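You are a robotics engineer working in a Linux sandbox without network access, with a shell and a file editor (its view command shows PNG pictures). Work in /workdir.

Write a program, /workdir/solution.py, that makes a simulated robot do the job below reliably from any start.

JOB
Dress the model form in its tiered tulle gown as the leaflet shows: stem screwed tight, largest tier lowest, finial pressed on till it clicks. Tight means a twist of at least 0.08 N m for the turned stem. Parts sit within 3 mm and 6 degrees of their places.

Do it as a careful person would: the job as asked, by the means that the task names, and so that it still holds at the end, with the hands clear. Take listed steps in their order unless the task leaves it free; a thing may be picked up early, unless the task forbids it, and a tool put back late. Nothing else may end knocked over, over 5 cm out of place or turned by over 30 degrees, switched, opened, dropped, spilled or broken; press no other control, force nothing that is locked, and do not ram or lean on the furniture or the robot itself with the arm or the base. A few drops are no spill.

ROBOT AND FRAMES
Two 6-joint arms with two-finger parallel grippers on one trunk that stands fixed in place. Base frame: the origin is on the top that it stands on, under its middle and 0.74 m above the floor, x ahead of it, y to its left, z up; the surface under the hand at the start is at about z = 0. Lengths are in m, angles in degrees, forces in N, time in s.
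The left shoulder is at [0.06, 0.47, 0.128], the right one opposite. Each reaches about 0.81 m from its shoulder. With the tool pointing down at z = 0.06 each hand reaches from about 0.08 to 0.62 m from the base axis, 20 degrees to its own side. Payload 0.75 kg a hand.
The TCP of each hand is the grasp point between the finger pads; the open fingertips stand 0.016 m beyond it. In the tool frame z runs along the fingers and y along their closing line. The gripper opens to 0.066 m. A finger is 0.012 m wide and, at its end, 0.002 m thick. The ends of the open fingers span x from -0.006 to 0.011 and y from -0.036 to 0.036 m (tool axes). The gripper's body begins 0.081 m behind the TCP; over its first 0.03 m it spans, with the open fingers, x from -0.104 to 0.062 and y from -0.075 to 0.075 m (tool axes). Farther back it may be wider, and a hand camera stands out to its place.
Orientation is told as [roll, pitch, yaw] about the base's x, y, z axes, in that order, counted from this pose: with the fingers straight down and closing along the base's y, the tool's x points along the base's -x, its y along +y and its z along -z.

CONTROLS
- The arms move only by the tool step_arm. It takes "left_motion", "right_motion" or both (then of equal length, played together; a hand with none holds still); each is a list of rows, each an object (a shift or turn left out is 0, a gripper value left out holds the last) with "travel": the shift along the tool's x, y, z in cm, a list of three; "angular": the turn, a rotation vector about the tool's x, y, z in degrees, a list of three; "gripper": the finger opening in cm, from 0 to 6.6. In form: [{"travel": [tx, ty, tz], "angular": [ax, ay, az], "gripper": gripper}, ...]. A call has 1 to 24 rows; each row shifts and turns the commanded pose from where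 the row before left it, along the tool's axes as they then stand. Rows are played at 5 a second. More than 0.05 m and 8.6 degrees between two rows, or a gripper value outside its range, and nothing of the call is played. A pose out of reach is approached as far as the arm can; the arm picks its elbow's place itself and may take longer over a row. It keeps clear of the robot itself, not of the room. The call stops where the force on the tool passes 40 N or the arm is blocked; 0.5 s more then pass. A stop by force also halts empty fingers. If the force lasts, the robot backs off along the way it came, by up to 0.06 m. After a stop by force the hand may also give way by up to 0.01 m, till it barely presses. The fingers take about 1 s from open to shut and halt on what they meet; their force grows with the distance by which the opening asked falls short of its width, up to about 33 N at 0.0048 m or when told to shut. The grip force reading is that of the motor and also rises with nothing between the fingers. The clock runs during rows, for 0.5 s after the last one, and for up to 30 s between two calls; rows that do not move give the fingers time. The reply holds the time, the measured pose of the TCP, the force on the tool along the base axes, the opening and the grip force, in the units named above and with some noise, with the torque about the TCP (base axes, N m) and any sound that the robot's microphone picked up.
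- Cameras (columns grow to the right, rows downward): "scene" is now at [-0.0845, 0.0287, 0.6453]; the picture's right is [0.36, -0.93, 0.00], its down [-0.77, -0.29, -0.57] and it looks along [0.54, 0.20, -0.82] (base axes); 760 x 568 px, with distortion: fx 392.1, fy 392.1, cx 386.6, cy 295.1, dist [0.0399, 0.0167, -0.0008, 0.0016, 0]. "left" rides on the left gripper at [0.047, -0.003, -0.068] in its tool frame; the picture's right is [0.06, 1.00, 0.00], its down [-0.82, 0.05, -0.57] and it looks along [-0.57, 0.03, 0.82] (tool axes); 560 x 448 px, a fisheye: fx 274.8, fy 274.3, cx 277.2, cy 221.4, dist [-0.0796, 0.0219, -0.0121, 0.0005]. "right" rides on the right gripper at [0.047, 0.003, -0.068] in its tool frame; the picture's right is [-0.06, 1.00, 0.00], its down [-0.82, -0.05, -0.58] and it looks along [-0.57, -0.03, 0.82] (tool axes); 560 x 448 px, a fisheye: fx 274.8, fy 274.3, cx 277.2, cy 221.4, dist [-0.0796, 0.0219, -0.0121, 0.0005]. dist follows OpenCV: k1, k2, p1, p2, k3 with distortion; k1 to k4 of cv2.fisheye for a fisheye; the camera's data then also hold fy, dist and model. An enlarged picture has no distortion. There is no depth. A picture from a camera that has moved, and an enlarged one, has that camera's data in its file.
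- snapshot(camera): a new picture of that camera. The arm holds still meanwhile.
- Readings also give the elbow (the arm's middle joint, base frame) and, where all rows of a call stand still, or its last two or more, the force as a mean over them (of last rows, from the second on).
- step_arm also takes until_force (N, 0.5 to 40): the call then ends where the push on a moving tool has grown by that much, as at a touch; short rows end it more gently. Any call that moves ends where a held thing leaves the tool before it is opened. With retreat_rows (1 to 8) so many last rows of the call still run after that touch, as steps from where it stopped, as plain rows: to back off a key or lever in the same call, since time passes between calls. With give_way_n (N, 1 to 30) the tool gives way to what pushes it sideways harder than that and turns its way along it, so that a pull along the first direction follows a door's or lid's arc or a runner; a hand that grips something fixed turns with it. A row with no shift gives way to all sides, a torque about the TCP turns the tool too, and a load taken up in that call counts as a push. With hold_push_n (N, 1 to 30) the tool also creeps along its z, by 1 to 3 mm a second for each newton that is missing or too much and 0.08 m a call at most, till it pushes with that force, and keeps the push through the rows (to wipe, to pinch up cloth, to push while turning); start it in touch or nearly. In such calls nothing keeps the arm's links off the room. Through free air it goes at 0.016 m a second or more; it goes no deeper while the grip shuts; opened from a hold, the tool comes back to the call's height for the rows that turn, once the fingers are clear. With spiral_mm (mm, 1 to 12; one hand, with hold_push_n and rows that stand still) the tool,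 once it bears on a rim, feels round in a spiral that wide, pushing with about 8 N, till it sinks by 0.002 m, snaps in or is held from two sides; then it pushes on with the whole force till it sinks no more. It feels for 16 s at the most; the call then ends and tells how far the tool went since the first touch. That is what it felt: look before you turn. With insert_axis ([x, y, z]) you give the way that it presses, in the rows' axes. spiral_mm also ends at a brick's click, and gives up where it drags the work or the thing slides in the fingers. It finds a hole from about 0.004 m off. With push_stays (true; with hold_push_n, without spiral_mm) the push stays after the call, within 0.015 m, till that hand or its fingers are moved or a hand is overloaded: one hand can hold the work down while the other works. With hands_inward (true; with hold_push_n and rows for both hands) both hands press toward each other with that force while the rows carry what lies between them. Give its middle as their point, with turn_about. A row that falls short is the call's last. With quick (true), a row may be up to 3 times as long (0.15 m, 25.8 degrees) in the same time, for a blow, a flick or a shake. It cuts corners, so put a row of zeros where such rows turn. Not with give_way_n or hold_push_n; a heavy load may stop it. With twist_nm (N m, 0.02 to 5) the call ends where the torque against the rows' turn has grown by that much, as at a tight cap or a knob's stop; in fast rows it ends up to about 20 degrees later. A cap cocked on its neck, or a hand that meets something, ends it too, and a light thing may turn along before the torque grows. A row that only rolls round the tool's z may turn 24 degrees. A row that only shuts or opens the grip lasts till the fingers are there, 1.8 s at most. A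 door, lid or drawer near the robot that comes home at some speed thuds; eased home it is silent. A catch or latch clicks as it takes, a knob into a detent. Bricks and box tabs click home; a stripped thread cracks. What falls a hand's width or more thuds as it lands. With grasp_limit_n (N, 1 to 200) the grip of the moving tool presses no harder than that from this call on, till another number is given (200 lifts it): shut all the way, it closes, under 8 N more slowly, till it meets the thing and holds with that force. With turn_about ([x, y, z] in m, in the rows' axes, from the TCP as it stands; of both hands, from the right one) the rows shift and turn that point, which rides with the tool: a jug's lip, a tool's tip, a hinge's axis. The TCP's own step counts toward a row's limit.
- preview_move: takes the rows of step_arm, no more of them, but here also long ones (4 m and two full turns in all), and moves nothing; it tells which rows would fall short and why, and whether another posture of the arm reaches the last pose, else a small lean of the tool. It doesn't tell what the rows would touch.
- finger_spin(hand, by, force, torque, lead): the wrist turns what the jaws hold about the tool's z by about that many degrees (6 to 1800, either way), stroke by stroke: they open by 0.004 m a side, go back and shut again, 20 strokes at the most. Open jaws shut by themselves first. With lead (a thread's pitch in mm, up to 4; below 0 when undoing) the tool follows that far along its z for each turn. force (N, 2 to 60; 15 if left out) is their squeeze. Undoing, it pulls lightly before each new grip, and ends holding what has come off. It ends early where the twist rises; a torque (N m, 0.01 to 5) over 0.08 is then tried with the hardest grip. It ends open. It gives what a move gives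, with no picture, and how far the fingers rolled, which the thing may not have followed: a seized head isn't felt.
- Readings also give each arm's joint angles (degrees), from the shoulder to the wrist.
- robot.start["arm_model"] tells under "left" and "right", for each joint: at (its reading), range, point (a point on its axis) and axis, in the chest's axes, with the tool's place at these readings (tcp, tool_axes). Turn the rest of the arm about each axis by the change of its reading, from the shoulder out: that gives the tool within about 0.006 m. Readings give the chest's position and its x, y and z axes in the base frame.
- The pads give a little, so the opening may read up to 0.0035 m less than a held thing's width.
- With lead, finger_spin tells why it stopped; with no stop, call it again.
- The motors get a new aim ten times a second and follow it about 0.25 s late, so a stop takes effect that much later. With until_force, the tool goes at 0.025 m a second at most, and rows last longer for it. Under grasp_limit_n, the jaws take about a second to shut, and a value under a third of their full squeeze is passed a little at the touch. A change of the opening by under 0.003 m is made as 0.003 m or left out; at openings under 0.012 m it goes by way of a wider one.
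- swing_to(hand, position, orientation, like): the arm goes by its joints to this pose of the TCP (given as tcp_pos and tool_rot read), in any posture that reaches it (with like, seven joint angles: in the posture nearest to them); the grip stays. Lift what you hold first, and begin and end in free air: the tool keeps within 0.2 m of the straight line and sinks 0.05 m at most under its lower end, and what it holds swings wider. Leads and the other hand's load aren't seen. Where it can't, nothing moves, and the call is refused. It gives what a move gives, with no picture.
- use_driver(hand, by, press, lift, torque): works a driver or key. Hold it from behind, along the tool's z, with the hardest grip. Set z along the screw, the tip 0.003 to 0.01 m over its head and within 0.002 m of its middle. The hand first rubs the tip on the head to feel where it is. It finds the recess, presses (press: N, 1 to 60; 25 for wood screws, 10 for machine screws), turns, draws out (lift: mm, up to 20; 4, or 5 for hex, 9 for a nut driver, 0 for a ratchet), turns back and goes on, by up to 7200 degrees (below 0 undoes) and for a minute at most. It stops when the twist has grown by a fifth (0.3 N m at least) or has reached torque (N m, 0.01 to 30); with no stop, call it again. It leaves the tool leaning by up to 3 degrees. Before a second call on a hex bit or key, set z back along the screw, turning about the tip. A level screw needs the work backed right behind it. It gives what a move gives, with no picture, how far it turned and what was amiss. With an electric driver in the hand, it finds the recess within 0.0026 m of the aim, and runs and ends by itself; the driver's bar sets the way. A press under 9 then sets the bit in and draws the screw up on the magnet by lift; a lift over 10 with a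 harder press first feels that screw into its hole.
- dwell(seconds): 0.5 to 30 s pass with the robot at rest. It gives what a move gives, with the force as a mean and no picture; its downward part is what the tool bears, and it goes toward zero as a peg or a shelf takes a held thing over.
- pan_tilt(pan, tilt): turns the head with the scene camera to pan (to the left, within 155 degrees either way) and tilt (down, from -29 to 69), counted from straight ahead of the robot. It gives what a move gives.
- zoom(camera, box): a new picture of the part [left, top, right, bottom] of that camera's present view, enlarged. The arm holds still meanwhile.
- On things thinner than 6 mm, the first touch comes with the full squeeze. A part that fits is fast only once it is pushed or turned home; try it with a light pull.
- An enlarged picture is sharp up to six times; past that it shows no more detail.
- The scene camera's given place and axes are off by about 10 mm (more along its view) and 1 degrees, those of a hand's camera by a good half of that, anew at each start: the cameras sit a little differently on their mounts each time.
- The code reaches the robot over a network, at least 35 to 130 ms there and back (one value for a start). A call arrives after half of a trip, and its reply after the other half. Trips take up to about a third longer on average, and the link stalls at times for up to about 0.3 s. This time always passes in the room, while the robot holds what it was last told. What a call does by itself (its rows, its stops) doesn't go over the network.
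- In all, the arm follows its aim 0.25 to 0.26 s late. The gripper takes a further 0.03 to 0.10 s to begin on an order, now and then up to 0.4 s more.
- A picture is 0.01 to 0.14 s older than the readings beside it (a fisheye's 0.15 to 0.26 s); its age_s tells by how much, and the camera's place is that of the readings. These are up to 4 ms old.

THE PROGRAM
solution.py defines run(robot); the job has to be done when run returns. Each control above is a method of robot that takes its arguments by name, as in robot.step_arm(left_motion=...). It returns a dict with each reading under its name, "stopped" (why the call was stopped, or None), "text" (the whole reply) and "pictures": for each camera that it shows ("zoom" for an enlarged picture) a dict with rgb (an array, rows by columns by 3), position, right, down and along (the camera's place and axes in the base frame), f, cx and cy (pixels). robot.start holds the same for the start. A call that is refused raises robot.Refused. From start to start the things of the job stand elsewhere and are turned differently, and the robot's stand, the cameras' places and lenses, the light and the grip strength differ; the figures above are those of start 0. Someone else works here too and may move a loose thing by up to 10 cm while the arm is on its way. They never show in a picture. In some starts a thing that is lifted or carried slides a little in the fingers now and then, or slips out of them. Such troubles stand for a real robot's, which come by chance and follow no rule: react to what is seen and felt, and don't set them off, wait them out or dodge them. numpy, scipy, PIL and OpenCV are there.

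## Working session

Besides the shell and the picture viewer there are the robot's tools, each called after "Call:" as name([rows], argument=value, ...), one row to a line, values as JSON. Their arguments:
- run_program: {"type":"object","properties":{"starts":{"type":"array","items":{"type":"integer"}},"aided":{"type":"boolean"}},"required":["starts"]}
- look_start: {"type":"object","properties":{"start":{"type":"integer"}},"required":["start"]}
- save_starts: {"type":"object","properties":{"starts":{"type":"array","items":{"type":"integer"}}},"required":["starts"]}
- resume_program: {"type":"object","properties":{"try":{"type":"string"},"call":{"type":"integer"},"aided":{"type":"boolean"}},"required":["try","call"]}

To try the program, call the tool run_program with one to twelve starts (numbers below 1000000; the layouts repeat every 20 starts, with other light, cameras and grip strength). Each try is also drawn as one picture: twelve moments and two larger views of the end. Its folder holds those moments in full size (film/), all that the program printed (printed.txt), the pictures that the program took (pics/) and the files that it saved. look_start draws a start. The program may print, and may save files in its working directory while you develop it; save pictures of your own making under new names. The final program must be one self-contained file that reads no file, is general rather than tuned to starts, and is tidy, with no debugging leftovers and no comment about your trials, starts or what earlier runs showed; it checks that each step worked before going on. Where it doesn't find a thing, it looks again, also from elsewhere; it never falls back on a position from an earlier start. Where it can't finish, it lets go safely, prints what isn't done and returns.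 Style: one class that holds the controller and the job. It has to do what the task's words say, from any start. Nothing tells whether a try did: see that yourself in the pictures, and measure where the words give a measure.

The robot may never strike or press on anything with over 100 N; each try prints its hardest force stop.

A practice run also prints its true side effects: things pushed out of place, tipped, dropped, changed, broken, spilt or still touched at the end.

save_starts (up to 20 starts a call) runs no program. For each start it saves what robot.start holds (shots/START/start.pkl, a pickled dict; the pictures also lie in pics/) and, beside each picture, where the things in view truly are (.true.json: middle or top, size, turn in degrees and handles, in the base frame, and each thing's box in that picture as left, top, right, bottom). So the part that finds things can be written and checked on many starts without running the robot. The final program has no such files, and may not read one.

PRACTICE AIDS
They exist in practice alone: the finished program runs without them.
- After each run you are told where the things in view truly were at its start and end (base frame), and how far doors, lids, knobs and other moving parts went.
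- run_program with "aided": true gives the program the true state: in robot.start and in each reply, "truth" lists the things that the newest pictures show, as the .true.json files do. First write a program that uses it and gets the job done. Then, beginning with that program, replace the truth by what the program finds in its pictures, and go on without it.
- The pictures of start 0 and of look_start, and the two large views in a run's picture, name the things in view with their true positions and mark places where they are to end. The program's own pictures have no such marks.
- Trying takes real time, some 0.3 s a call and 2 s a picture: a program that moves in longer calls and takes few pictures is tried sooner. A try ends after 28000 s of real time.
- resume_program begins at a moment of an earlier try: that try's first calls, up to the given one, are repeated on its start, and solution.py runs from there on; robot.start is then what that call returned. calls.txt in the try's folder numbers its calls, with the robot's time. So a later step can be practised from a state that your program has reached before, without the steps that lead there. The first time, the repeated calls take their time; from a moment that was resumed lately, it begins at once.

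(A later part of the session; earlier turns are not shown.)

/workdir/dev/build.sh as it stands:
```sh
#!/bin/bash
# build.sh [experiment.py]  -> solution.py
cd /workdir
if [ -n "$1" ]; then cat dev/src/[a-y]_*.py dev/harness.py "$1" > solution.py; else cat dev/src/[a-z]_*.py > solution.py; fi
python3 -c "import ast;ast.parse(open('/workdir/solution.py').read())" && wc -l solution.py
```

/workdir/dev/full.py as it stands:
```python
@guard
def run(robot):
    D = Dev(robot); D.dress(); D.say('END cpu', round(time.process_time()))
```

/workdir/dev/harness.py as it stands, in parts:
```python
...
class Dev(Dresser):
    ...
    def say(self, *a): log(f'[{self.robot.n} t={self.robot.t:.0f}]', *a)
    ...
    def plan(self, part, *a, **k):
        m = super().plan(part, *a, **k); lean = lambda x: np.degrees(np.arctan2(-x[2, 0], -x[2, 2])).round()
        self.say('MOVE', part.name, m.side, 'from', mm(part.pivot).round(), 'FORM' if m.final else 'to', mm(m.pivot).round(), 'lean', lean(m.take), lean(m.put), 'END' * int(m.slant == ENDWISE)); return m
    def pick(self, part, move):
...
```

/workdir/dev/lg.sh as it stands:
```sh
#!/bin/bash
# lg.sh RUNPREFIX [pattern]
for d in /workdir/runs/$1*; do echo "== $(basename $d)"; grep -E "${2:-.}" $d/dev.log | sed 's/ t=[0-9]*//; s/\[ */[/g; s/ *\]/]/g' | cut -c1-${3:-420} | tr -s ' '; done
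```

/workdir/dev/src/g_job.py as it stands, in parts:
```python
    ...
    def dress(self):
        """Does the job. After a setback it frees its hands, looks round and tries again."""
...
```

```bash
cd /workdir/dev; cat x14.py; grep -n "CHECKPOINT\|PRINT\|MOVE fin" ../runs/041_start110/dev.log | tail -40; ls ../runs/041_start110 ../runs/041_start110/states; grep -n "^8[0-9][0-9]\b" ../runs/041_start110/calls.txt | sed -n 40,55p | cut -c1-150
```

```text
@guard
def run(robot):
    D = Dev(robot); arm = D.arms['left']; out = []; rng = np.random.default_rng(1)
    for centre, at, n in ((SHOULDER['left'] * [1, 1, 0], [0.33, 0.42, 0.2], 700), (np.zeros(3), [0.3, 0.15, 0.25], 300)):
        D.follow(arm, [D.joints_for('left', np.array(at), tool_axes(-0.3, 0))], grip=0.042, rest=2); k = 0
        while k < n:
            th = rng.uniform(-100, 40) * DEG if centre[1] else rng.uniform(-20, 70) * DEG
            z = rng.choice([0.008, 0.008, 0.014, 0.04, 0.061, 0.11, 0.16])
            base = th if centre[1] else np.arctan2(0.15 * np.sin(th) - 0.47, 0.15 * np.cos(th) - 0.06)
            axes = tool_axes(base + rng.uniform(-160, 160) * DEG, rng.uniform(-38, 52) * DEG)
            way = np.array([np.cos(th), np.sin(th), 0])
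            tcps = centre + np.array([0.27, 0.08])[:, None] * way + z * UP - PINCH * axes[:, 2] - SHOULDER['left']
            line = arm_joints(np.linspace(tcps[0], tcps[1], 20), axes)
            ok = joint_room(line) > -1 * DEG
            if not ok[:13].all(): continue
            last = line[np.r_[ok, False].argmin() - 1]
            path = np.vstack([np.linspace(arm.aim, line[0], 4), last])
            rows = [{'travel': (100 * s).tolist(), 'angular': t.tolist()} for s, t in zip(*pose_steps(path))]
            try: txt = robot.preview_move(left_motion=rows)['text']
            except robot.Refused as e: txt = 'refused'
            out.append((bool(centre[1]), line[0], last, txt)); k += 1
    pickle.dump(out, open('prev.pkl', 'wb'))
203:[684 t=679] PRINT Setback: the left arm stopped: stopped in row 8 (left hand): the held thing left the tool; the commanded pose is now the measured one
204:[689 t=686] CHECKPOINT finial
210:[847 t=695] PRINT Setback: no hand can get at the finial
211:[849 t=709] CHECKPOINT finial
213:[995 t=709] PRINT Setback: no hand can get at the finial
214:[997 t=721] CHECKPOINT finial
216:[1143 t=721] PRINT Setback: no hand can get at the finial
217:[1145 t=732] CHECKPOINT finial
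219:[1291 t=732] PRINT Setback: no hand can get at the finial
220:[1293 t=744] CHECKPOINT finial
222:[1439 t=744] PRINT Setback: no hand can get at the finial
223:[1441 t=756] CHECKPOINT finial
225:[1587 t=756] PRINT Setback: no hand can get at the finial
226:[1589 t=767] CHECKPOINT finial
228:[1735 t=767] PRINT Setback: no hand can get at the finial
229:[1737 t=778] CHECKPOINT finial
231:[1883 t=778] PRINT Setback: no hand can get at the finial
232:[1885 t=789] CHECKPOINT finial
234:[2031 t=789] PRINT Setback: no hand can get at the finial
235:[2033 t=800] CHECKPOINT finial
237:[2179 t=800] PRINT Setback: no hand can get at the finial
238:[2181 t=811] CHECKPOINT finial
240:[2327 t=811] PRINT Setback: no hand can get at the finial
241:[2329 t=822] CHECKPOINT finial
243:[2475 t=822] PRINT Setback: no hand can get at the finial
244:[2477 t=834] CHECKPOINT finial
246:[2623 t=834] PRINT Setback: no hand can get at the finial
247:[2625 t=845] CHECKPOINT finial
249:[2771 t=845] PRINT Setback: no hand can get at the finial
250:[2773 t=856] CHECKPOINT finial
252:[2919 t=856] PRINT Setback: no hand can get at the finial
253:[2921 t=867] CHECKPOINT finial
255:[3067 t=867] PRINT Setback: no hand can get at the finial
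256:[3069 t=877] CHECKPOINT finial
258:[3215 t=877] PRINT Setback: no hand can get at the finial
259:[3217 t=888] CHECKPOINT finial
261:[3363 t=888] PRINT Setback: no hand can get at the finial
262:[3365 t=899] CHECKPOINT finial
264:[3511 t=899] PRINT Setback: no hand can get at the finial
265:[3512 t=909] PRINT Not done: finial
../runs/041_start110:
calls.txt
dev.log
film
film.png
fits
moves.txt
pics
printed.txt
solution.py
states

../runs/041_start110/states:
1.pkl
1145.pkl
1293.pkl
1441.pkl
1589.pkl
1737.pkl
1885.pkl
2033.pkl
2181.pkl
2329.pkl
234.pkl
2477.pkl
2625.pkl
2773.pkl
2921.pkl
3069.pkl
3217.pkl
3365.pkl
352.pkl
390.pkl
426.pkl
456.pkl
493.pkl
528.pkl
569.pkl
599.pkl
631.pkl
659.pkl
689.pkl
73.pkl
849.pkl
997.pkl
839:839 705.9 s preview_move
840:840 706.0 s preview_move
841:841 706.1 s preview_move
842:842 706.1 s preview_move
843:843 706.2 s preview_move
844:844 706.3 s preview_move
845:845 706.3 s preview_move
846:846 706.4 s preview_move
847:847 706.5 s preview_move
848:848 708.1 s dwell
849:849 709.2 s dwell
850:850 709.2 s zoom
851:851 709.5 s zoom
852:852 709.7 s preview_move
853:853 709.7 s preview_move
854:854 709.8 s preview_move
```

```bash
cd /workdir/dev; cat > r1.py <<'EOF'
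@guard
def run(robot):
    D = Dev(robot, '/workdir/runs/041_start110/states/849.pkl'); D.dress(); D.say('END cpu', round(time.process_time()))
EOF
sed -i "s/'END' \* int(m.slant == ENDWISE)); return m/'END' * int(m.slant == ENDWISE), 'SKEW' * int(m.skew[0, 0] < 0.999)); return m/" harness.py; grep -c SKEW harness.py; ./build.sh dev/r1.py
```

```text
1
1828 solution.py
```

Call:
resume_program(try="041_start110", call=849)

```text
start 110: the program ran to its end; ended at 794 s after 214 calls; force stops 0; side effects: none; picture: runs/043_start110/film.png
truly, at the start (base frame, m): model form foot middle [0.3, 0.095, 0.017], turned -90.0 degrees; hoop cage middle [0.184, -0.12, 0.038], turned 45.0 degrees; largest tulle tier middle [0.407, 0.466, 0.056], turned 72.0 degrees; large tulle tier middle [0.44, 0.255, 0.046], turned 90.0 degrees; medium tulle tier middle [0.385, -0.106, 0.04], turned -101.0 degrees; small tulle tier middle [0.445, 0.079, 0.033], turned 34.0 degrees; satin sash middle [0.159, 0.01, 0.014], turned 179.0 degrees; model bodice middle [0.2, 0.265, 0.04], turned 164.0 degrees; neck ruff middle [0.292, 0.27, 0.006], turned -167.0 degrees; pearl choker middle [0.163, 0.155, 0.004], turned 90.0 degrees; turned stem middle [0.104, 0.083, 0.014], turned 177.0 degrees; neck finial middle [0.183, 0.323, 0.01], turned -37.0 degrees; double bearing middle [0.295, -0.25, 0.015], turned -90.0 degrees; half bearing middle [0.22, -0.25, 0.008], turned -90.0 degrees; gown leaflet middle [0.629, 0.195, 0.133], turned -90.0 degrees; double bearing middle [0.295, -0.306, 0.015], turned -90.0 degrees
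truly, at the end (base frame, m): model form foot middle [0.3, 0.094, 0.017], turned -90.0 degrees; largest tulle tier middle [0.3, 0.094, 0.062], turned 15.0 degrees; large tulle tier middle [0.3, 0.094, 0.094], turned 60.0 degrees; medium tulle tier middle [0.3, 0.094, 0.123], turned -101.0 degrees; small tulle tier middle [0.3, 0.094, 0.152], turned 64.0 degrees; satin sash middle [0.3, 0.094, 0.186], turned 179.0 degrees; model bodice middle [0.301, 0.095, 0.228], turned 164.0 degrees; neck ruff middle [0.301, 0.094, 0.246], turned 152.0 degrees; pearl choker middle [0.3, 0.094, 0.255], turned 139.0 degrees; neck finial middle [0.301, 0.094, 0.273], turned 104.0 degrees; rubber buffer middle [0.295, -0.418, 0.007], turned -90.0 degrees; feed block middle [0.445, -0.5, 0.027], turned -90.0 degrees; half bearing middle [0.22, -0.418, 0.008], turned -90.0 degrees; rubber buffer middle [0.295, -0.362, 0.007], turned -90.0 degrees; half bearing middle [0.22, -0.362, 0.008], turned -90.0 degrees; thumb nut middle [0.445, -0.595, 0.008], turned 90.0 degrees
The form is dressed.
```

```bash
cd /workdir/dev; ./lg.sh 043 'MOVE|PRINT|PRESS|DONE|picked|fit .* finial|NOTE|LOWER' 300
```

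```text
== 043_start110
[1003] MOVE finial left from [123. 355. 9.] to [320. 420. 10.] lean -19.0 -0.0 SKEW
[1005] fit left finial r15 pw 0.70 at [123. 355.4 8.9] mv [0.2 0.1 -0.3] tilt 108.4 dt 0.5
[1011] fit left finial r8 pw 0.29 at [123.8 355.5 31.7] mv [0.3 0.8 -2.4] tilt 107.9 dt 0.5
[1012] fit left finial r20 pw 0.71 at [124.3 356.9 34.5] mv [0.8 2.3 0.4] tilt 95.0 dt 2.1
[1012] picked load [2.8 0. 16.4] F [-0.26 -0.01 -2.12] w 18.6 ff 22.9
[1014] fit left finial r8 pw 0.62 at [317.6 419.8 40.3] mv [-0.9 -0.1 -0.] tilt 89.8 dt 0.0
[1019] fit left finial r15 pw 0.52 at [321. 420. 9.5] mv [-0. -0.1 0.5] tilt 90.2 dt 0.4
[1020] MOVE finial left from [321. 420. 10.] FORM [308. 100. 273.] lean -38.0 52.0 
[1022] fit left finial r15 pw 0.53 at [320.4 420.2 8.4] mv [-0.6 0.2 -1.2] tilt 90.2 dt 0.3
[1027] fit left finial r8 pw 0.52 at [319.8 419.7 34.9] mv [-0.2 -0.2 0.9] tilt 90.0 dt 0.3
[1027] picked load [0.9 -0.3 13.9] F [-0.26 0.24 -2.54] w 18.6 ff 22.5
[1029] fit left finial r8 pw 0.66 at [307.1 100.2 309.2] mv [-0.6 0.3 0.3] tilt 0.3 dt 0.2
[1040] LOWER finial left 0.8 -0.4,-0.1,23.9:1.7 0.4,0.2,15.9:1.7 -2.0,-1.0,11.9:1.7 1.1,-0.0,10.8:1.8 1.3,0.5,10.1:1.4 -0.6,-0.4,8.9:1.3 -1.3,-0.1,5.5:1.9 -0.4,-0.2,3.9:1.9 1.8,-0.3,1.2:5.7 0.1,-1.2,0.8:8.1
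[1043] fit left finial r10 pw 0.62 at [308.4 99.6 274.9] mv [0.2 0. 1.9] tilt 0.5 dt 0.5
[1046] fit left finial r15 pw 0.63 at [308.6 99.8 275.5] mv [0.2 0.2 0.6] tilt 0.5 dt 0.1
 [1056] step_arm NOTE heard: snap
[1059] PRESS 294.7:4:w13.3 294.3:2:w13.3 294.1:13:w13.3 290.0:14:w13.0 290.3:7:w13.0
[1060] fit left finial r10 pw 0.63 at [308.3 99.3 273.9] mv [0.1 -0.3 0.9] tilt 0.4 dt 0.4
[1060] DONE finial [308.4 99.1 273.3] None
[1063] PRINT The form is dressed.
```

```bash
cd /workdir/dev; ./build.sh dev/full.py; df -h /workdir | tail -1; du -sh /workdir/runs
```

```text
1828 solution.py
/dev/vda        252G  9.5G   72G  12% /
7.7G	/workdir/runs
```

Call:
run_program(starts=[120,121,122,123,124,125,126,127,128,129,130,131])

```text
start 120: the program ran to its end; ended at 895 s after 1005 calls; force stops 0; side effects: none; picture: runs/044_start120/film.png
truly, at the start (base frame, m): model form foot middle [0.288, 0.11, 0.017], turned -93.0 degrees; hoop cage middle [0.185, -0.145, 0.038], turned 103.0 degrees; largest tulle tier middle [0.391, 0.477, 0.056], turned -140.0 degrees; large tulle tier middle [0.442, 0.234, 0.046], turned 90.0 degrees; medium tulle tier middle [0.421, -0.079, 0.04], turned -79.0 degrees; small tulle tier middle [0.444, 0.072, 0.033], turned 84.0 degrees; satin sash middle [0.279, 0.29, 0.014], turned 141.0 degrees; model bodice middle [0.134, 0.168, 0.04], turned 169.0 degrees; neck ruff middle [0.18, 0.36, 0.006], turned 26.0 degrees; pearl choker middle [0.125, 0.066, 0.004], turned -38.0 degrees; turned stem middle [0.263, 0.007, 0.014], turned 19.0 degrees; neck finial middle [0.199, 0.258, 0.01], turned -110.0 degrees; feed block middle [0.445, -0.5, 0.027], turned -90.0 degrees; rubber buffer middle [0.295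, -0.418, 0.007], turned -90.0 degrees; thumb nut middle [0.445, -0.595, 0.008], turned 90.0 degrees; fluter yoke middle [0.39, -0.325, 0.014], turned -90.0 degrees
truly, at the end (base frame, m): model form foot middle [0.288, 0.109, 0.017], turned -93.0 degrees; hoop cage middle [0.288, 0.109, 0.058], turned 123.0 degrees; largest tulle tier middle [0.288, 0.109, 0.062], turned 159.0 degrees; large tulle tier middle [0.289, 0.109, 0.094], turned 50.0 degrees; medium tulle tier middle [0.288, 0.109, 0.123], turned -79.0 degrees; small tulle tier middle [0.288, 0.109, 0.152], turned 34.0 degrees; satin sash middle [0.289, 0.109, 0.186], turned 101.0 degrees; model bodice middle [0.288, 0.11, 0.228], turned -160.0 degrees; neck ruff middle [0.288, 0.109, 0.246], turned 6.0 degrees; pearl choker middle [0.289, 0.109, 0.255], turned -19.0 degrees; turned stem middle [0.288, 0.109, 0.046], turned -103.0 degrees; neck finial middle [0.288, 0.109, 0.273], turned 106.0 degrees; rubber buffer middle [0.295, -0.418, 0.007], turned -90.0 degrees; half bearing middle [0.22, -0.418, 0.008], turned -90.0 degrees; feed block middle [0.445, -0.5, 0.027], turned -90.0 degrees; rubber buffer middle [0.295, -0.362, 0.007], turned -90.0 degrees
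The form is dressed.

start 121: the program ran to its end; ended at 730 s after 621 calls; force stops 0; side effects: none; picture: runs/044_start121/film.png
truly, at the start (base frame, m): model form foot middle [0.241, 0.108, 0.017], turned 173.0 degrees; hoop cage middle [0.136, -0.07, 0.038], turned -27.0 degrees; largest tulle tier middle [0.435, 0.428, 0.056], turned 90.0 degrees; large tulle tier middle [0.429, 0.243, 0.046], turned 82.0 degrees; medium tulle tier middle [0.416, -0.099, 0.04], turned 28.0 degrees; small tulle tier middle [0.384, 0.067, 0.033], turned 76.0 degrees; satin sash middle [0.213, 0.243, 0.014], turned 139.0 degrees; model bodice middle [0.102, 0.139, 0.04], turned -157.0 degrees; neck ruff middle [0.272, 0.328, 0.006], turned -10.0 degrees; pearl choker middle [0.293, 0.219, 0.004], turned 167.0 degrees; turned stem middle [0.099, 0.232, 0.014], turned 59.0 degrees; neck finial middle [0.275, 0.443, 0.01], turned 143.0 degrees; chalk cartridge middle [0.395, 0.635, 0.022], turned 90.0 degrees; double bearing middle [0.295, -0.25, 0.015], turned -90.0 degrees; half bearing middle [0.22, -0.25, 0.008], turned -90.0 degrees; puffer ball middle [0.475, 0.685, 0.025], turned 90.0 degrees
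truly, at the end (base frame, m): model form foot middle [0.242, 0.106, 0.017], turned 172.0 degrees; largest tulle tier middle [0.242, 0.106, 0.062], turned 41.0 degrees; large tulle tier middle [0.242, 0.106, 0.094], turned 52.0 degrees; medium tulle tier middle [0.242, 0.107, 0.123], turned 48.0 degrees; small tulle tier middle [0.242, 0.106, 0.152], turned 58.0 degrees; satin sash middle [0.242, 0.106, 0.186], turned 149.0 degrees; model bodice middle [0.242, 0.108, 0.228], turned -156.0 degrees; neck ruff middle [0.242, 0.106, 0.246], turned -39.0 degrees; pearl choker middle [0.243, 0.107, 0.255], turned -9.0 degrees; neck finial middle [0.243, 0.106, 0.273], turned 105.0 degrees; rubber buffer middle [0.295, -0.418, 0.007], turned -90.0 degrees; feed block middle [0.445, -0.5, 0.027], turned -90.0 degrees; half bearing middle [0.22, -0.418, 0.008], turned -90.0 degrees; rubber buffer middle [0.295, -0.362, 0.007], turned -90.0 degrees; half bearing middle [0.22, -0.362, 0.008], turned -90.0 degrees; double bearing middle [0.295, -0.306, 0.015], turned -90.0 degrees
The form is dressed.

start 122: the program ran to its end; ended at 786 s after 855 calls; force stops 0; side effects: none; picture: runs/044_start122/film.png
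truly, at the start (base frame, m): model form foot middle [0.196, 0.177, 0.017], turned -154.0 degrees; hoop cage middle [0.318, -0.026, 0.038], turned -122.0 degrees; largest tulle tier middle [0.411, 0.437, 0.056], turned 90.0 degrees; large tulle tier middle [0.44, 0.255, 0.046], turned 90.0 degrees; medium tulle tier middle [0.514, -0.116, 0.04], turned -170.0 degrees; small tulle tier middle [0.465, 0.08, 0.033], turned 90.0 degrees; satin sash middle [0.312, 0.149, 0.014], turned 130.0 degrees; model bodice middle [0.255, 0.498, 0.04], turned 170.0 degrees; neck ruff middle [0.065, 0.335, 0.006], turned 69.0 degrees; pearl choker middle [0.093, 0.077, 0.004], turned -96.0 degrees; turned stem middle [0.258, 0.325, 0.014], turned 68.0 degrees; neck finial middle [0.264, 0.425, 0.01], turned -85.0 degrees; feed block middle [0.445, -0.5, 0.027], turned -90.0 degrees; rubber buffer middle [0.295, -0.418, 0.007], turned -90.0 degrees; thumb nut middle [0.445, -0.595, 0.008], turned 90.0 degrees; fluter yoke middle [0.39, -0.325, 0.014], turned -90.0 degrees
truly, at the end (base frame, m): model form foot middle [0.196, 0.176, 0.017], turned -155.0 degrees; hoop cage middle [0.196, 0.176, 0.058], turned -132.0 degrees; largest tulle tier middle [0.196, 0.176, 0.062], turned 20.0 degrees; large tulle tier middle [0.196, 0.176, 0.094], turned 52.0 degrees; medium tulle tier middle [0.196, 0.176, 0.123], turned -161.0 degrees; small tulle tier middle [0.196, 0.176, 0.152], turned 105.0 degrees; satin sash middle [0.196, 0.175, 0.186], turned 42.0 degrees; model bodice middle [0.198, 0.175, 0.228], turned 91.0 degrees; neck ruff middle [0.196, 0.176, 0.246], turned 72.0 degrees; pearl choker middle [0.196, 0.176, 0.255], turned 168.0 degrees; turned stem middle [0.196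, 0.176, 0.046], turned -64.0 degrees; neck finial middle [0.196, 0.175, 0.273], turned 112.0 degrees; rubber buffer middle [0.295, -0.418, 0.007], turned -90.0 degrees; feed block middle [0.445, -0.5, 0.027], turned -90.0 degrees; half bearing middle [0.22, -0.418, 0.008], turned -90.0 degrees; rubber buffer middle [0.295, -0.362, 0.007], turned -90.0 degrees
Setback: the pearl choker is not where it was
Setback: the left arm stopped: stopped in row 5 (left hand): the held thing left the tool; the commanded pose is now the measured one
The form is dressed.

start 123: the program ran to its end; ended at 932 s after 890 calls; force stops 0; side effects: none; picture: runs/044_start123/film.png
truly, at the start (base frame, m): model form foot middle [0.273, 0.075, 0.017], turned -2.0 degrees; hoop cage middle [0.269, -0.127, 0.038], turned -45.0 degrees; largest tulle tier middle [0.386, 0.451, 0.056], turned 89.0 degrees; large tulle tier middle [0.44, 0.255, 0.046], turned 90.0 degrees; medium tulle tier middle [0.47, -0.157, 0.04], turned 106.0 degrees; small tulle tier middle [0.413, 0.036, 0.033], turned 65.0 degrees; satin sash middle [0.189, 0.306, 0.014], turned -99.0 degrees; model bodice middle [0.247, 0.428, 0.04], turned -16.0 degrees; neck ruff middle [0.294, 0.269, 0.006], turned -112.0 degrees; pearl choker middle [0.153, 0.047, 0.004], turned -27.0 degrees; turned stem middle [0.316, 0.188, 0.014], turned -135.0 degrees; neck finial middle [0.209, 0.246, 0.01], turned -149.0 degrees; double bearing middle [0.295, -0.25, 0.015], turned -90.0 degrees; half bearing middle [0.22, -0.25, 0.008], turned -90.0 degrees; chalk cartridge middle [0.395, 0.635, 0.022], turned 90.0 degrees; double bearing middle [0.295, -0.306, 0.015], turned -90.0 degrees
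truly, at the end (base frame, m): model form foot middle [0.273, 0.075, 0.017], turned -2.0 degrees; largest tulle tier middle [0.274, 0.075, 0.062], turned 28.0 degrees; large tulle tier middle [0.274, 0.075, 0.094], turned 60.0 degrees; medium tulle tier middle [0.274, 0.075, 0.123], turned 105.0 degrees; small tulle tier middle [0.274, 0.075, 0.152], turned 110.0 degrees; satin sash middle [0.274, 0.075, 0.186], turned -129.0 degrees; model bodice middle [0.272, 0.075, 0.228], turned -67.0 degrees; neck ruff middle [0.274, 0.075, 0.246], turned -132.0 degrees; pearl choker middle [0.274, 0.075, 0.255], turned -131.0 degrees; turned stem middle [0.273, 0.075, 0.046], turned 142.0 degrees; neck finial middle [0.274, 0.075, 0.273], turned 155.0 degrees; rubber buffer middle [0.295, -0.418, 0.007], turned -90.0 degrees; feed block middle [0.445, -0.5, 0.027], turned -90.0 degrees; half bearing middle [0.22, -0.418, 0.008], turned -90.0 degrees; rubber buffer middle [0.295, -0.362, 0.007], turned -90.0 degrees; half bearing middle [0.22, -0.362, 0.008], turned -90.0 degrees
Setback: the right arm stopped: stopped in row 5 (right hand): the held thing left the tool; the commanded pose is now the measured one
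Setback: the left arm stopped: stopped in row 13 (left hand): the held thing left the tool; the commanded pose is now the measured one
The form is dressed.

start 124: the program ran to its end; ended at 799 s after 902 calls; force stops 0; side effects: none; picture: runs/044_start124/film.png
truly, at the start (base frame, m): model form foot middle [0.317, 0.054, 0.017], turned -115.0 degrees; hoop cage middle [0.153, 0.089, 0.038], turned -87.0 degrees; largest tulle tier middle [0.436, 0.455, 0.056], turned 88.0 degrees; large tulle tier middle [0.396, 0.231, 0.046], turned 84.0 degrees; medium tulle tier middle [0.316, -0.138, 0.04], turned 108.0 degrees; small tulle tier middle [0.456, 0.08, 0.033], turned 88.0 degrees; satin sash middle [0.208, 0.202, 0.014], turned 132.0 degrees; model bodice middle [0.271, 0.381, 0.04], turned 176.0 degrees; neck ruff middle [0.092, 0.283, 0.006], turned 114.0 degrees; pearl choker middle [0.271, 0.284, 0.004], turned -110.0 degrees; turned stem middle [0.189, 0.314, 0.014], turned -19.0 degrees; neck finial middle [0.285, 0.467, 0.01], turned 63.0 degrees; feed block middle [0.445, -0.5, 0.027], turned -90.0 degrees; rubber buffer middle [0.295, -0.418, 0.007], turned -90.0 degrees; thumb nut middle [0.445, -0.595, 0.008], turned 90.0 degrees; fluter yoke middle [0.39, -0.325, 0.014], turned -90.0 degrees
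truly, at the end (base frame, m): model form foot middle [0.317, 0.053, 0.017], turned -115.0 degrees; hoop cage middle [0.317, 0.053, 0.058], turned -67.0 degrees; largest tulle tier middle [0.317, 0.053, 0.062], turned 28.0 degrees; large tulle tier middle [0.318, 0.053, 0.094], turned 64.0 degrees; medium tulle tier middle [0.318, 0.053, 0.123], turned 106.0 degrees; small tulle tier middle [0.317, 0.053, 0.152], turned 119.0 degrees; satin sash middle [0.318, 0.053, 0.186], turned 132.0 degrees; model bodice middle [0.319, 0.054, 0.228], turned 136.0 degrees; neck ruff middle [0.317, 0.053, 0.246], turned 133.0 degrees; pearl choker middle [0.317, 0.053, 0.255], turned -131.0 degrees; turned stem middle [0.317, 0.053, 0.046], turned -33.0 degrees; neck finial middle [0.318, 0.053, 0.273], turned 105.0 degrees; rubber buffer middle [0.295, -0.418, 0.007], turned -90.0 degrees; feed block middle [0.445, -0.5, 0.027], turned -90.0 degrees; half bearing middle [0.22, -0.418, 0.008], turned -90.0 degrees; rubber buffer middle [0.295, -0.362, 0.007], turned -90.0 degrees
Setback: the left arm stopped: stopped in row 3 (left hand): the held thing left the tool; the commanded pose is now the measured one
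The form is dressed.

start 125: the program ran to its end; ended at 802 s after 821 calls; force stops 0; side effects: none; picture: runs/044_start125/film.png
truly, at the start (base frame, m): model form foot middle [0.079, 0.225, 0.017], turned -90.0 degrees; hoop cage middle [0.192, -0.08, 0.038], turned -75.0 degrees; largest tulle tier middle [0.38, 0.464, 0.056], turned -88.0 degrees; large tulle tier middle [0.411, 0.279, 0.046], turned 89.0 degrees; medium tulle tier middle [0.464, -0.151, 0.04], turned 177.0 degrees; small tulle tier middle [0.439, 0.001, 0.033], turned 100.0 degrees; satin sash middle [0.389, 0.124, 0.014], turned 155.0 degrees; model bodice middle [0.223, 0.093, 0.04], turned -15.0 degrees; neck ruff middle [0.244, 0.179, 0.006], turned -29.0 degrees; pearl choker middle [0.328, -0.012, 0.004], turned -69.0 degrees; turned stem middle [0.179, 0.271, 0.014], turned -128.0 degrees; neck finial middle [0.305, 0.091, 0.01], turned 175.0 degrees; feed block middle [0.445, -0.5, 0.027], turned -90.0 degrees; rubber buffer middle [0.295, -0.418, 0.007], turned -90.0 degrees; thumb nut middle [0.445, -0.595, 0.008], turned 90.0 degrees; fluter yoke middle [0.39, -0.325, 0.014], turned -90.0 degrees
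truly, at the end (base frame, m): model form foot middle [0.079, 0.224, 0.017], turned -90.0 degrees; largest tulle tier middle [0.08, 0.223, 0.062], turned -167.0 degrees; large tulle tier middle [0.08, 0.223, 0.094], turned 39.0 degrees; medium tulle tier middle [0.08, 0.223, 0.123], turned -163.0 degrees; small tulle tier middle [0.08, 0.223, 0.152], turned 71.0 degrees; satin sash middle [0.08, 0.223, 0.186], turned 114.0 degrees; model bodice middle [0.079, 0.223, 0.228], turned -35.0 degrees; neck ruff middle [0.079, 0.223, 0.246], turned -78.0 degrees; pearl choker middle [0.08, 0.224, 0.255], turned -88.0 degrees; turned stem middle [0.079, 0.224, 0.046], turned 106.0 degrees; neck finial middle [0.08, 0.224, 0.273], turned 111.0 degrees; rubber buffer middle [0.295, -0.418, 0.007], turned -90.0 degrees; half bearing middle [0.22, -0.418, 0.008], turned -90.0 degrees; feed block middle [0.445, -0.5, 0.027], turned -90.0 degrees; rubber buffer middle [0.295, -0.362, 0.007], turned -90.0 degrees; half bearing middle [0.22, -0.362, 0.008], turned -90.0 degrees
The form is dressed.

start 126: the program ran to its end; ended at 915 s after 1092 calls; force stops 0; side effects: none; picture: runs/044_start126/film.png
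truly, at the start (base frame, m): model form foot middle [0.271, 0.069, 0.017], turned -67.0 degrees; hoop cage middle [0.202, -0.149, 0.038], turned 5.0 degrees; largest tulle tier middle [0.43, 0.44, 0.056], turned 90.0 degrees; large tulle tier middle [0.44, 0.255, 0.046], turned 90.0 degrees; medium tulle tier middle [0.422, -0.152, 0.04], turned 94.0 degrees; small tulle tier middle [0.459, 0.095, 0.033], turned 85.0 degrees; satin sash middle [0.267, 0.19, 0.014], turned -121.0 degrees; model bodice middle [0.225, 0.279, 0.04], turned 168.0 degrees; neck ruff middle [0.287, 0.475, 0.006], turned -22.0 degrees; pearl choker middle [0.405, -0.009, 0.004], turned 13.0 degrees; turned stem middle [0.1, 0.15, 0.014], turned -97.0 degrees; neck finial middle [0.047, 0.341, 0.01], turned -177.0 degrees; chalk cartridge middle [0.395, 0.635, 0.022], turned 90.0 degrees; double bearing middle [0.295, -0.25, 0.015], turned -90.0 degrees; half bearing middle [0.22, -0.25, 0.008], turned -90.0 degrees; puffer ball middle [0.475, 0.685, 0.025], turned 90.0 degrees
truly, at the end (base frame, m): model form foot middle [0.271, 0.068, 0.017], turned -67.0 degrees; largest tulle tier middle [0.271, 0.068, 0.062], turned 59.0 degrees; large tulle tier middle [0.271, 0.067, 0.094], turned 90.0 degrees; medium tulle tier middle [0.271, 0.068, 0.123], turned 125.0 degrees; small tulle tier middle [0.271, 0.068, 0.152], turned 117.0 degrees; satin sash middle [0.271, 0.068, 0.186], turned 130.0 degrees; model bodice middle [0.272, 0.069, 0.228], turned 160.0 degrees; neck ruff middle [0.271, 0.068, 0.246], turned -132.0 degrees; pearl choker middle [0.271, 0.068, 0.255], turned 63.0 degrees; neck finial middle [0.271, 0.068, 0.273], turned 132.0 degrees; rubber buffer middle [0.295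, -0.418, 0.007], turned -90.0 degrees; feed block middle [0.445, -0.5, 0.027], turned -90.0 degrees; half bearing middle [0.22, -0.418, 0.008], turned -90.0 degrees; rubber buffer middle [0.295, -0.362, 0.007], turned -90.0 degrees; half bearing middle [0.22, -0.362, 0.008], turned -90.0 degrees; thumb nut middle [0.445, -0.595, 0.008], turned 90.0 degrees
Setback: the largest tier is not where it was
The form is dressed.

start 127: the program ran to its end; ended at 856 s after 1021 calls; force stops 0; side effects: none; picture: runs/044_start127/film.png
truly, at the start (base frame, m): model form foot middle [0.231, -0.031, 0.017], turned 171.0 degrees; hoop cage middle [0.23, -0.161, 0.038], turned 90.0 degrees; largest tulle tier middle [0.409, 0.449, 0.056], turned 94.0 degrees; large tulle tier middle [0.389, 0.25, 0.046], turned 94.0 degrees; medium tulle tier middle [0.415, -0.111, 0.04], turned -160.0 degrees; small tulle tier middle [0.425, 0.054, 0.033], turned 91.0 degrees; satin sash middle [0.262, 0.353, 0.014], turned -18.0 degrees; model bodice middle [0.145, 0.13, 0.04], turned -177.0 degrees; neck ruff middle [0.131, 0.35, 0.006], turned 12.0 degrees; pearl choker middle [0.25, 0.13, 0.004], turned 36.0 degrees; turned stem middle [0.213, 0.274, 0.014], turned 95.0 degrees; neck finial middle [0.266, 0.493, 0.01], turned -165.0 degrees; double bearing middle [0.295, -0.25, 0.015], turned -90.0 degrees; half bearing middle [0.22, -0.25, 0.008], turned -90.0 degrees; double bearing middle [0.295, -0.306, 0.015], turned -90.0 degrees; half bearing middle [0.22, -0.306, 0.008], turned -90.0 degrees
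truly, at the end (base frame, m): model form foot middle [0.231, -0.031, 0.017], turned 171.0 degrees; hoop cage middle [0.231, -0.031, 0.058], turned 90.0 degrees; largest tulle tier middle [0.231, -0.031, 0.062], turned 34.0 degrees; large tulle tier middle [0.231, -0.031, 0.094], turned 44.0 degrees; medium tulle tier middle [0.231, -0.03, 0.123], turned -140.0 degrees; small tulle tier middle [0.231, -0.03, 0.152], turned 70.0 degrees; satin sash middle [0.231, -0.031, 0.186], turned -57.0 degrees; model bodice middle [0.232, -0.03, 0.228], turned 132.0 degrees; neck ruff middle [0.231, -0.031, 0.246], turned 133.0 degrees; pearl choker middle [0.231, -0.031, 0.255], turned 106.0 degrees; turned stem middle [0.231, -0.031, 0.046], turned -108.0 degrees; neck finial middle [0.231, -0.031, 0.273], turned 117.0 degrees; rubber buffer middle [0.295, -0.418, 0.007], turned -90.0 degrees; feed block middle [0.445, -0.5, 0.027], turned -90.0 degrees; half bearing middle [0.22, -0.418, 0.008], turned -90.0 degrees; rubber buffer middle [0.295, -0.362, 0.007], turned -90.0 degrees
Setback: the turned stem did not stay where it was put
The form is dressed.

start 128: the program ran to its end; ended at 874 s after 1523 calls; force stops 0; side effects: none; picture: runs/044_start128/film.png
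truly, at the start (base frame, m): model form foot middle [0.31, 0.155, 0.017], turned -97.0 degrees; hoop cage middle [0.139, -0.038, 0.038], turned 38.0 degrees; largest tulle tier middle [0.398, 0.557, 0.056], turned 93.0 degrees; large tulle tier middle [0.399, 0.328, 0.046], turned 87.0 degrees; medium tulle tier middle [0.402, -0.017, 0.04], turned 34.0 degrees; small tulle tier middle [0.455, 0.164, 0.033], turned 94.0 degrees; satin sash middle [0.119, 0.198, 0.014], turned 166.0 degrees; model bodice middle [0.164, 0.59, 0.04], turned -4.0 degrees; neck ruff middle [0.197, 0.42, 0.006], turned 50.0 degrees; pearl choker middle [0.205, 0.095, 0.004], turned -58.0 degrees; turned stem middle [0.186, 0.285, 0.014], turned -76.0 degrees; neck finial middle [0.262, 0.261, 0.01], turned 79.0 degrees; feed block middle [0.445, -0.4, 0.027], turned -90.0 degrees; thumb nut middle [0.445, -0.495, 0.008], turned 90.0 degrees; thumb nut middle [0.445, -0.56, 0.008], turned 90.0 degrees; fluter leaflet middle [0.629, -0.47, 0.133], turned -90.0 degrees
truly, at the end (base frame, m): model form foot middle [0.31, 0.155, 0.017], turned -97.0 degrees; hoop cage middle [0.311, 0.154, 0.058], turned 18.0 degrees; largest tulle tier middle [0.311, 0.154, 0.062], turned 24.0 degrees; large tulle tier middle [0.311, 0.155, 0.094], turned 57.0 degrees; medium tulle tier middle [0.311, 0.154, 0.123], turned 25.0 degrees; small tulle tier middle [0.311, 0.155, 0.152], turned 124.0 degrees; satin sash middle [0.311, 0.154, 0.186], turned 126.0 degrees; model bodice middle [0.31, 0.154, 0.228], turned -114.0 degrees; neck ruff middle [0.311, 0.155, 0.246], turned -50.0 degrees; pearl choker middle [0.311, 0.153, 0.255], turned -88.0 degrees; turned stem middle [0.31, 0.155, 0.046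], turned 77.0 degrees; neck finial middle [0.311, 0.154, 0.273], turned 150.0 degrees; thumb nut middle [0.445, -0.495, 0.008], turned 90.0 degrees; feed block middle [0.445, -0.4, 0.027], turned -90.0 degrees; thumb nut middle [0.445, -0.56, 0.008], turned 90.0 degrees; plain roller middle [0.365, -0.695, 0.045], turned -90.0 degrees
Setback: the left arm stopped: stopped in row 11 (left hand): the held thing left the tool; the commanded pose is now the measured one
The form is dressed.

start 129: the program ran to its end; ended at 1110 s after 951 calls; force stops 0; side effects: none; picture: runs/044_start129/film.png
truly, at the start (base frame, m): model form foot middle [0.327, 0.033, 0.017], turned -60.0 degrees; hoop cage middle [0.138, -0.095, 0.038], turned -51.0 degrees; largest tulle tier middle [0.42, 0.467, 0.056], turned -179.0 degrees; large tulle tier middle [0.406, 0.266, 0.046], turned 88.0 degrees; medium tulle tier middle [0.466, -0.168, 0.04], turned -174.0 degrees; small tulle tier middle [0.465, 0.08, 0.033], turned 90.0 degrees; satin sash middle [0.204, 0.209, 0.014], turned 142.0 degrees; model bodice middle [0.165, 0.049, 0.04], turned -38.0 degrees; neck ruff middle [0.26, 0.425, 0.006], turned 114.0 degrees; pearl choker middle [0.282, -0.161, 0.004], turned -129.0 degrees; turned stem middle [0.336, 0.138, 0.014], turned -94.0 degrees; neck finial middle [0.132, 0.214, 0.01], turned -148.0 degrees; double bearing middle [0.295, -0.25, 0.015], turned -90.0 degrees; half bearing middle [0.22, -0.25, 0.008], turned -90.0 degrees; double bearing middle [0.295, -0.306, 0.015], turned -90.0 degrees; gown leaflet middle [0.638, 0.175, 0.133], turned -90.0 degrees
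truly, at the end (base frame, m): model form foot middle [0.327, 0.033, 0.017], turned -60.0 degrees; hoop cage middle [0.327, 0.033, 0.058], turned 9.0 degrees; largest tulle tier middle [0.328, 0.033, 0.062], turned 131.0 degrees; large tulle tier middle [0.328, 0.033, 0.094], turned 67.0 degrees; medium tulle tier middle [0.328, 0.033, 0.123], turned -100.0 degrees; small tulle tier middle [0.327, 0.032, 0.152], turned 121.0 degrees; satin sash middle [0.327, 0.032, 0.186], turned 134.0 degrees; model bodice middle [0.327, 0.031, 0.228], turned -20.0 degrees; neck ruff middle [0.327, 0.032, 0.246], turned -154.0 degrees; pearl choker middle [0.328, 0.032, 0.255], turned -69.0 degrees; turned stem middle [0.327, 0.033, 0.046], turned 151.0 degrees; neck finial middle [0.327, 0.032, 0.273], turned 162.0 degrees; rubber buffer middle [0.295, -0.418, 0.007], turned -90.0 degrees; feed block middle [0.445, -0.5, 0.027], turned -90.0 degrees; half bearing middle [0.22, -0.418, 0.008], turned -90.0 degrees; rubber buffer middle [0.295, -0.362, 0.007], turned -90.0 degrees
Setback: the medium tier does not go onto the large tier
Setback: the medium tier does not go onto the large tier
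Setback: the right arm does not reach
Setback: the right arm stopped: stopped in row 19 (right hand): the held thing left the tool; the commanded pose is now the measured one
The form is dressed.

start 130: the program ran to its end; ended at 758 s after 740 calls; force stops 0; side effects: none; picture: runs/044_start130/film.png
truly, at the start (base frame, m): model form foot middle [0.3, 0.095, 0.017], turned -90.0 degrees; hoop cage middle [0.184, -0.12, 0.038], turned 45.0 degrees; largest tulle tier middle [0.407, 0.466, 0.056], turned 72.0 degrees; large tulle tier middle [0.44, 0.255, 0.046], turned 90.0 degrees; medium tulle tier middle [0.385, -0.106, 0.04], turned -101.0 degrees; small tulle tier middle [0.445, 0.079, 0.033], turned 34.0 degrees; satin sash middle [0.159, 0.009, 0.014], turned 179.0 degrees; model bodice middle [0.201, 0.265, 0.04], turned 164.0 degrees; neck ruff middle [0.293, 0.27, 0.006], turned -167.0 degrees; pearl choker middle [0.163, 0.155, 0.004], turned 90.0 degrees; turned stem middle [0.104, 0.083, 0.014], turned 177.0 degrees; neck finial middle [0.183, 0.323, 0.01], turned -37.0 degrees; feed block middle [0.445, -0.5, 0.027], turned -90.0 degrees; rubber buffer middle [0.295, -0.418, 0.007], turned -90.0 degrees; thumb nut middle [0.445, -0.595, 0.008], turned 90.0 degrees; fluter yoke middle [0.39, -0.325, 0.014], turned -90.0 degrees
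truly, at the end (base frame, m): model form foot middle [0.3, 0.094, 0.017], turned -90.0 degrees; hoop cage middle [0.3, 0.094, 0.058], turned 65.0 degrees; largest tulle tier middle [0.3, 0.094, 0.062], turned 12.0 degrees; large tulle tier middle [0.3, 0.094, 0.094], turned 50.0 degrees; medium tulle tier middle [0.3, 0.093, 0.123], turned -101.0 degrees; small tulle tier middle [0.3, 0.093, 0.152], turned 64.0 degrees; satin sash middle [0.3, 0.094, 0.186], turned 179.0 degrees; model bodice middle [0.301, 0.095, 0.228], turned 164.0 degrees; neck ruff middle [0.301, 0.094, 0.246], turned 153.0 degrees; pearl choker middle [0.3, 0.094, 0.255], turned 140.0 degrees; turned stem middle [0.3, 0.094, 0.046], turned 172.0 degrees; neck finial middle [0.3, 0.094, 0.273], turned 133.0 degrees; rubber buffer middle [0.295, -0.418, 0.007], turned -90.0 degrees; feed block middle [0.445, -0.5, 0.027], turned -90.0 degrees; half bearing middle [0.22, -0.418, 0.008], turned -90.0 degrees; rubber buffer middle [0.295, -0.362, 0.007], turned -90.0 degrees
The form is dressed.

start 131: the program ran to its end; ended at 1030 s after 1598 calls; force stops 0; side effects: none; picture: runs/044_start131/film.png
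truly, at the start (base frame, m): model form foot middle [0.325, 0.122, 0.017], turned -13.0 degrees; hoop cage middle [0.151, -0.024, 0.038], turned 10.0 degrees; largest tulle tier middle [0.419, 0.504, 0.056], turned 79.0 degrees; large tulle tier middle [0.434, 0.31, 0.046], turned 91.0 degrees; medium tulle tier middle [0.345, -0.077, 0.04], turned -86.0 degrees; small tulle tier middle [0.459, 0.12, 0.033], turned 88.0 degrees; satin sash middle [0.192, 0.148, 0.014], turned 37.0 degrees; model bodice middle [0.309, 0.333, 0.04], turned -107.0 degrees; neck ruff middle [0.167, 0.375, 0.006], turned -179.0 degrees; pearl choker middle [0.236, 0.342, 0.004], turned -79.0 degrees; turned stem middle [0.168, 0.227, 0.014], turned -6.0 degrees; neck finial middle [0.17, 0.074, 0.01], turned -167.0 degrees; feed block middle [0.445, -0.45, 0.027], turned -90.0 degrees; thumb nut middle [0.445, -0.545, 0.008], turned 90.0 degrees; thumb nut middle [0.445, -0.61, 0.008], turned 90.0 degrees; rubber buffer middle [0.295, -0.368, 0.007], turned -90.0 degrees
truly, at the end (base frame, m): model form foot middle [0.325, 0.122, 0.017], turned -13.0 degrees; hoop cage middle [0.325, 0.122, 0.058], turned 10.0 degrees; largest tulle tier middle [0.325, 0.122, 0.062], turned 49.0 degrees; large tulle tier middle [0.325, 0.121, 0.094], turned 81.0 degrees; medium tulle tier middle [0.325, 0.122, 0.123], turned -66.0 degrees; small tulle tier middle [0.325, 0.122, 0.152], turned 85.0 degrees; satin sash middle [0.325, 0.122, 0.186], turned 18.0 degrees; model bodice middle [0.324, 0.122, 0.228], turned -108.0 degrees; neck ruff middle [0.325, 0.122, 0.246], turned 179.0 degrees; pearl choker middle [0.325, 0.122, 0.255], turned -89.0 degrees; turned stem middle [0.325, 0.122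, 0.046], turned -90.0 degrees; neck finial middle [0.325, 0.122, 0.273], turned 159.0 degrees; feed block middle [0.445, -0.45, 0.027], turned -90.0 degrees; rubber buffer middle [0.295, -0.368, 0.007], turned -90.0 degrees; half bearing middle [0.22, -0.368, 0.008], turned -90.0 degrees; thumb nut middle [0.445, -0.545, 0.008], turned 90.0 degrees
Setback: the turned stem is not where it was
Setback: the turned stem is not where it was
Setback: the turned stem is not where it was
The form is dressed.
```

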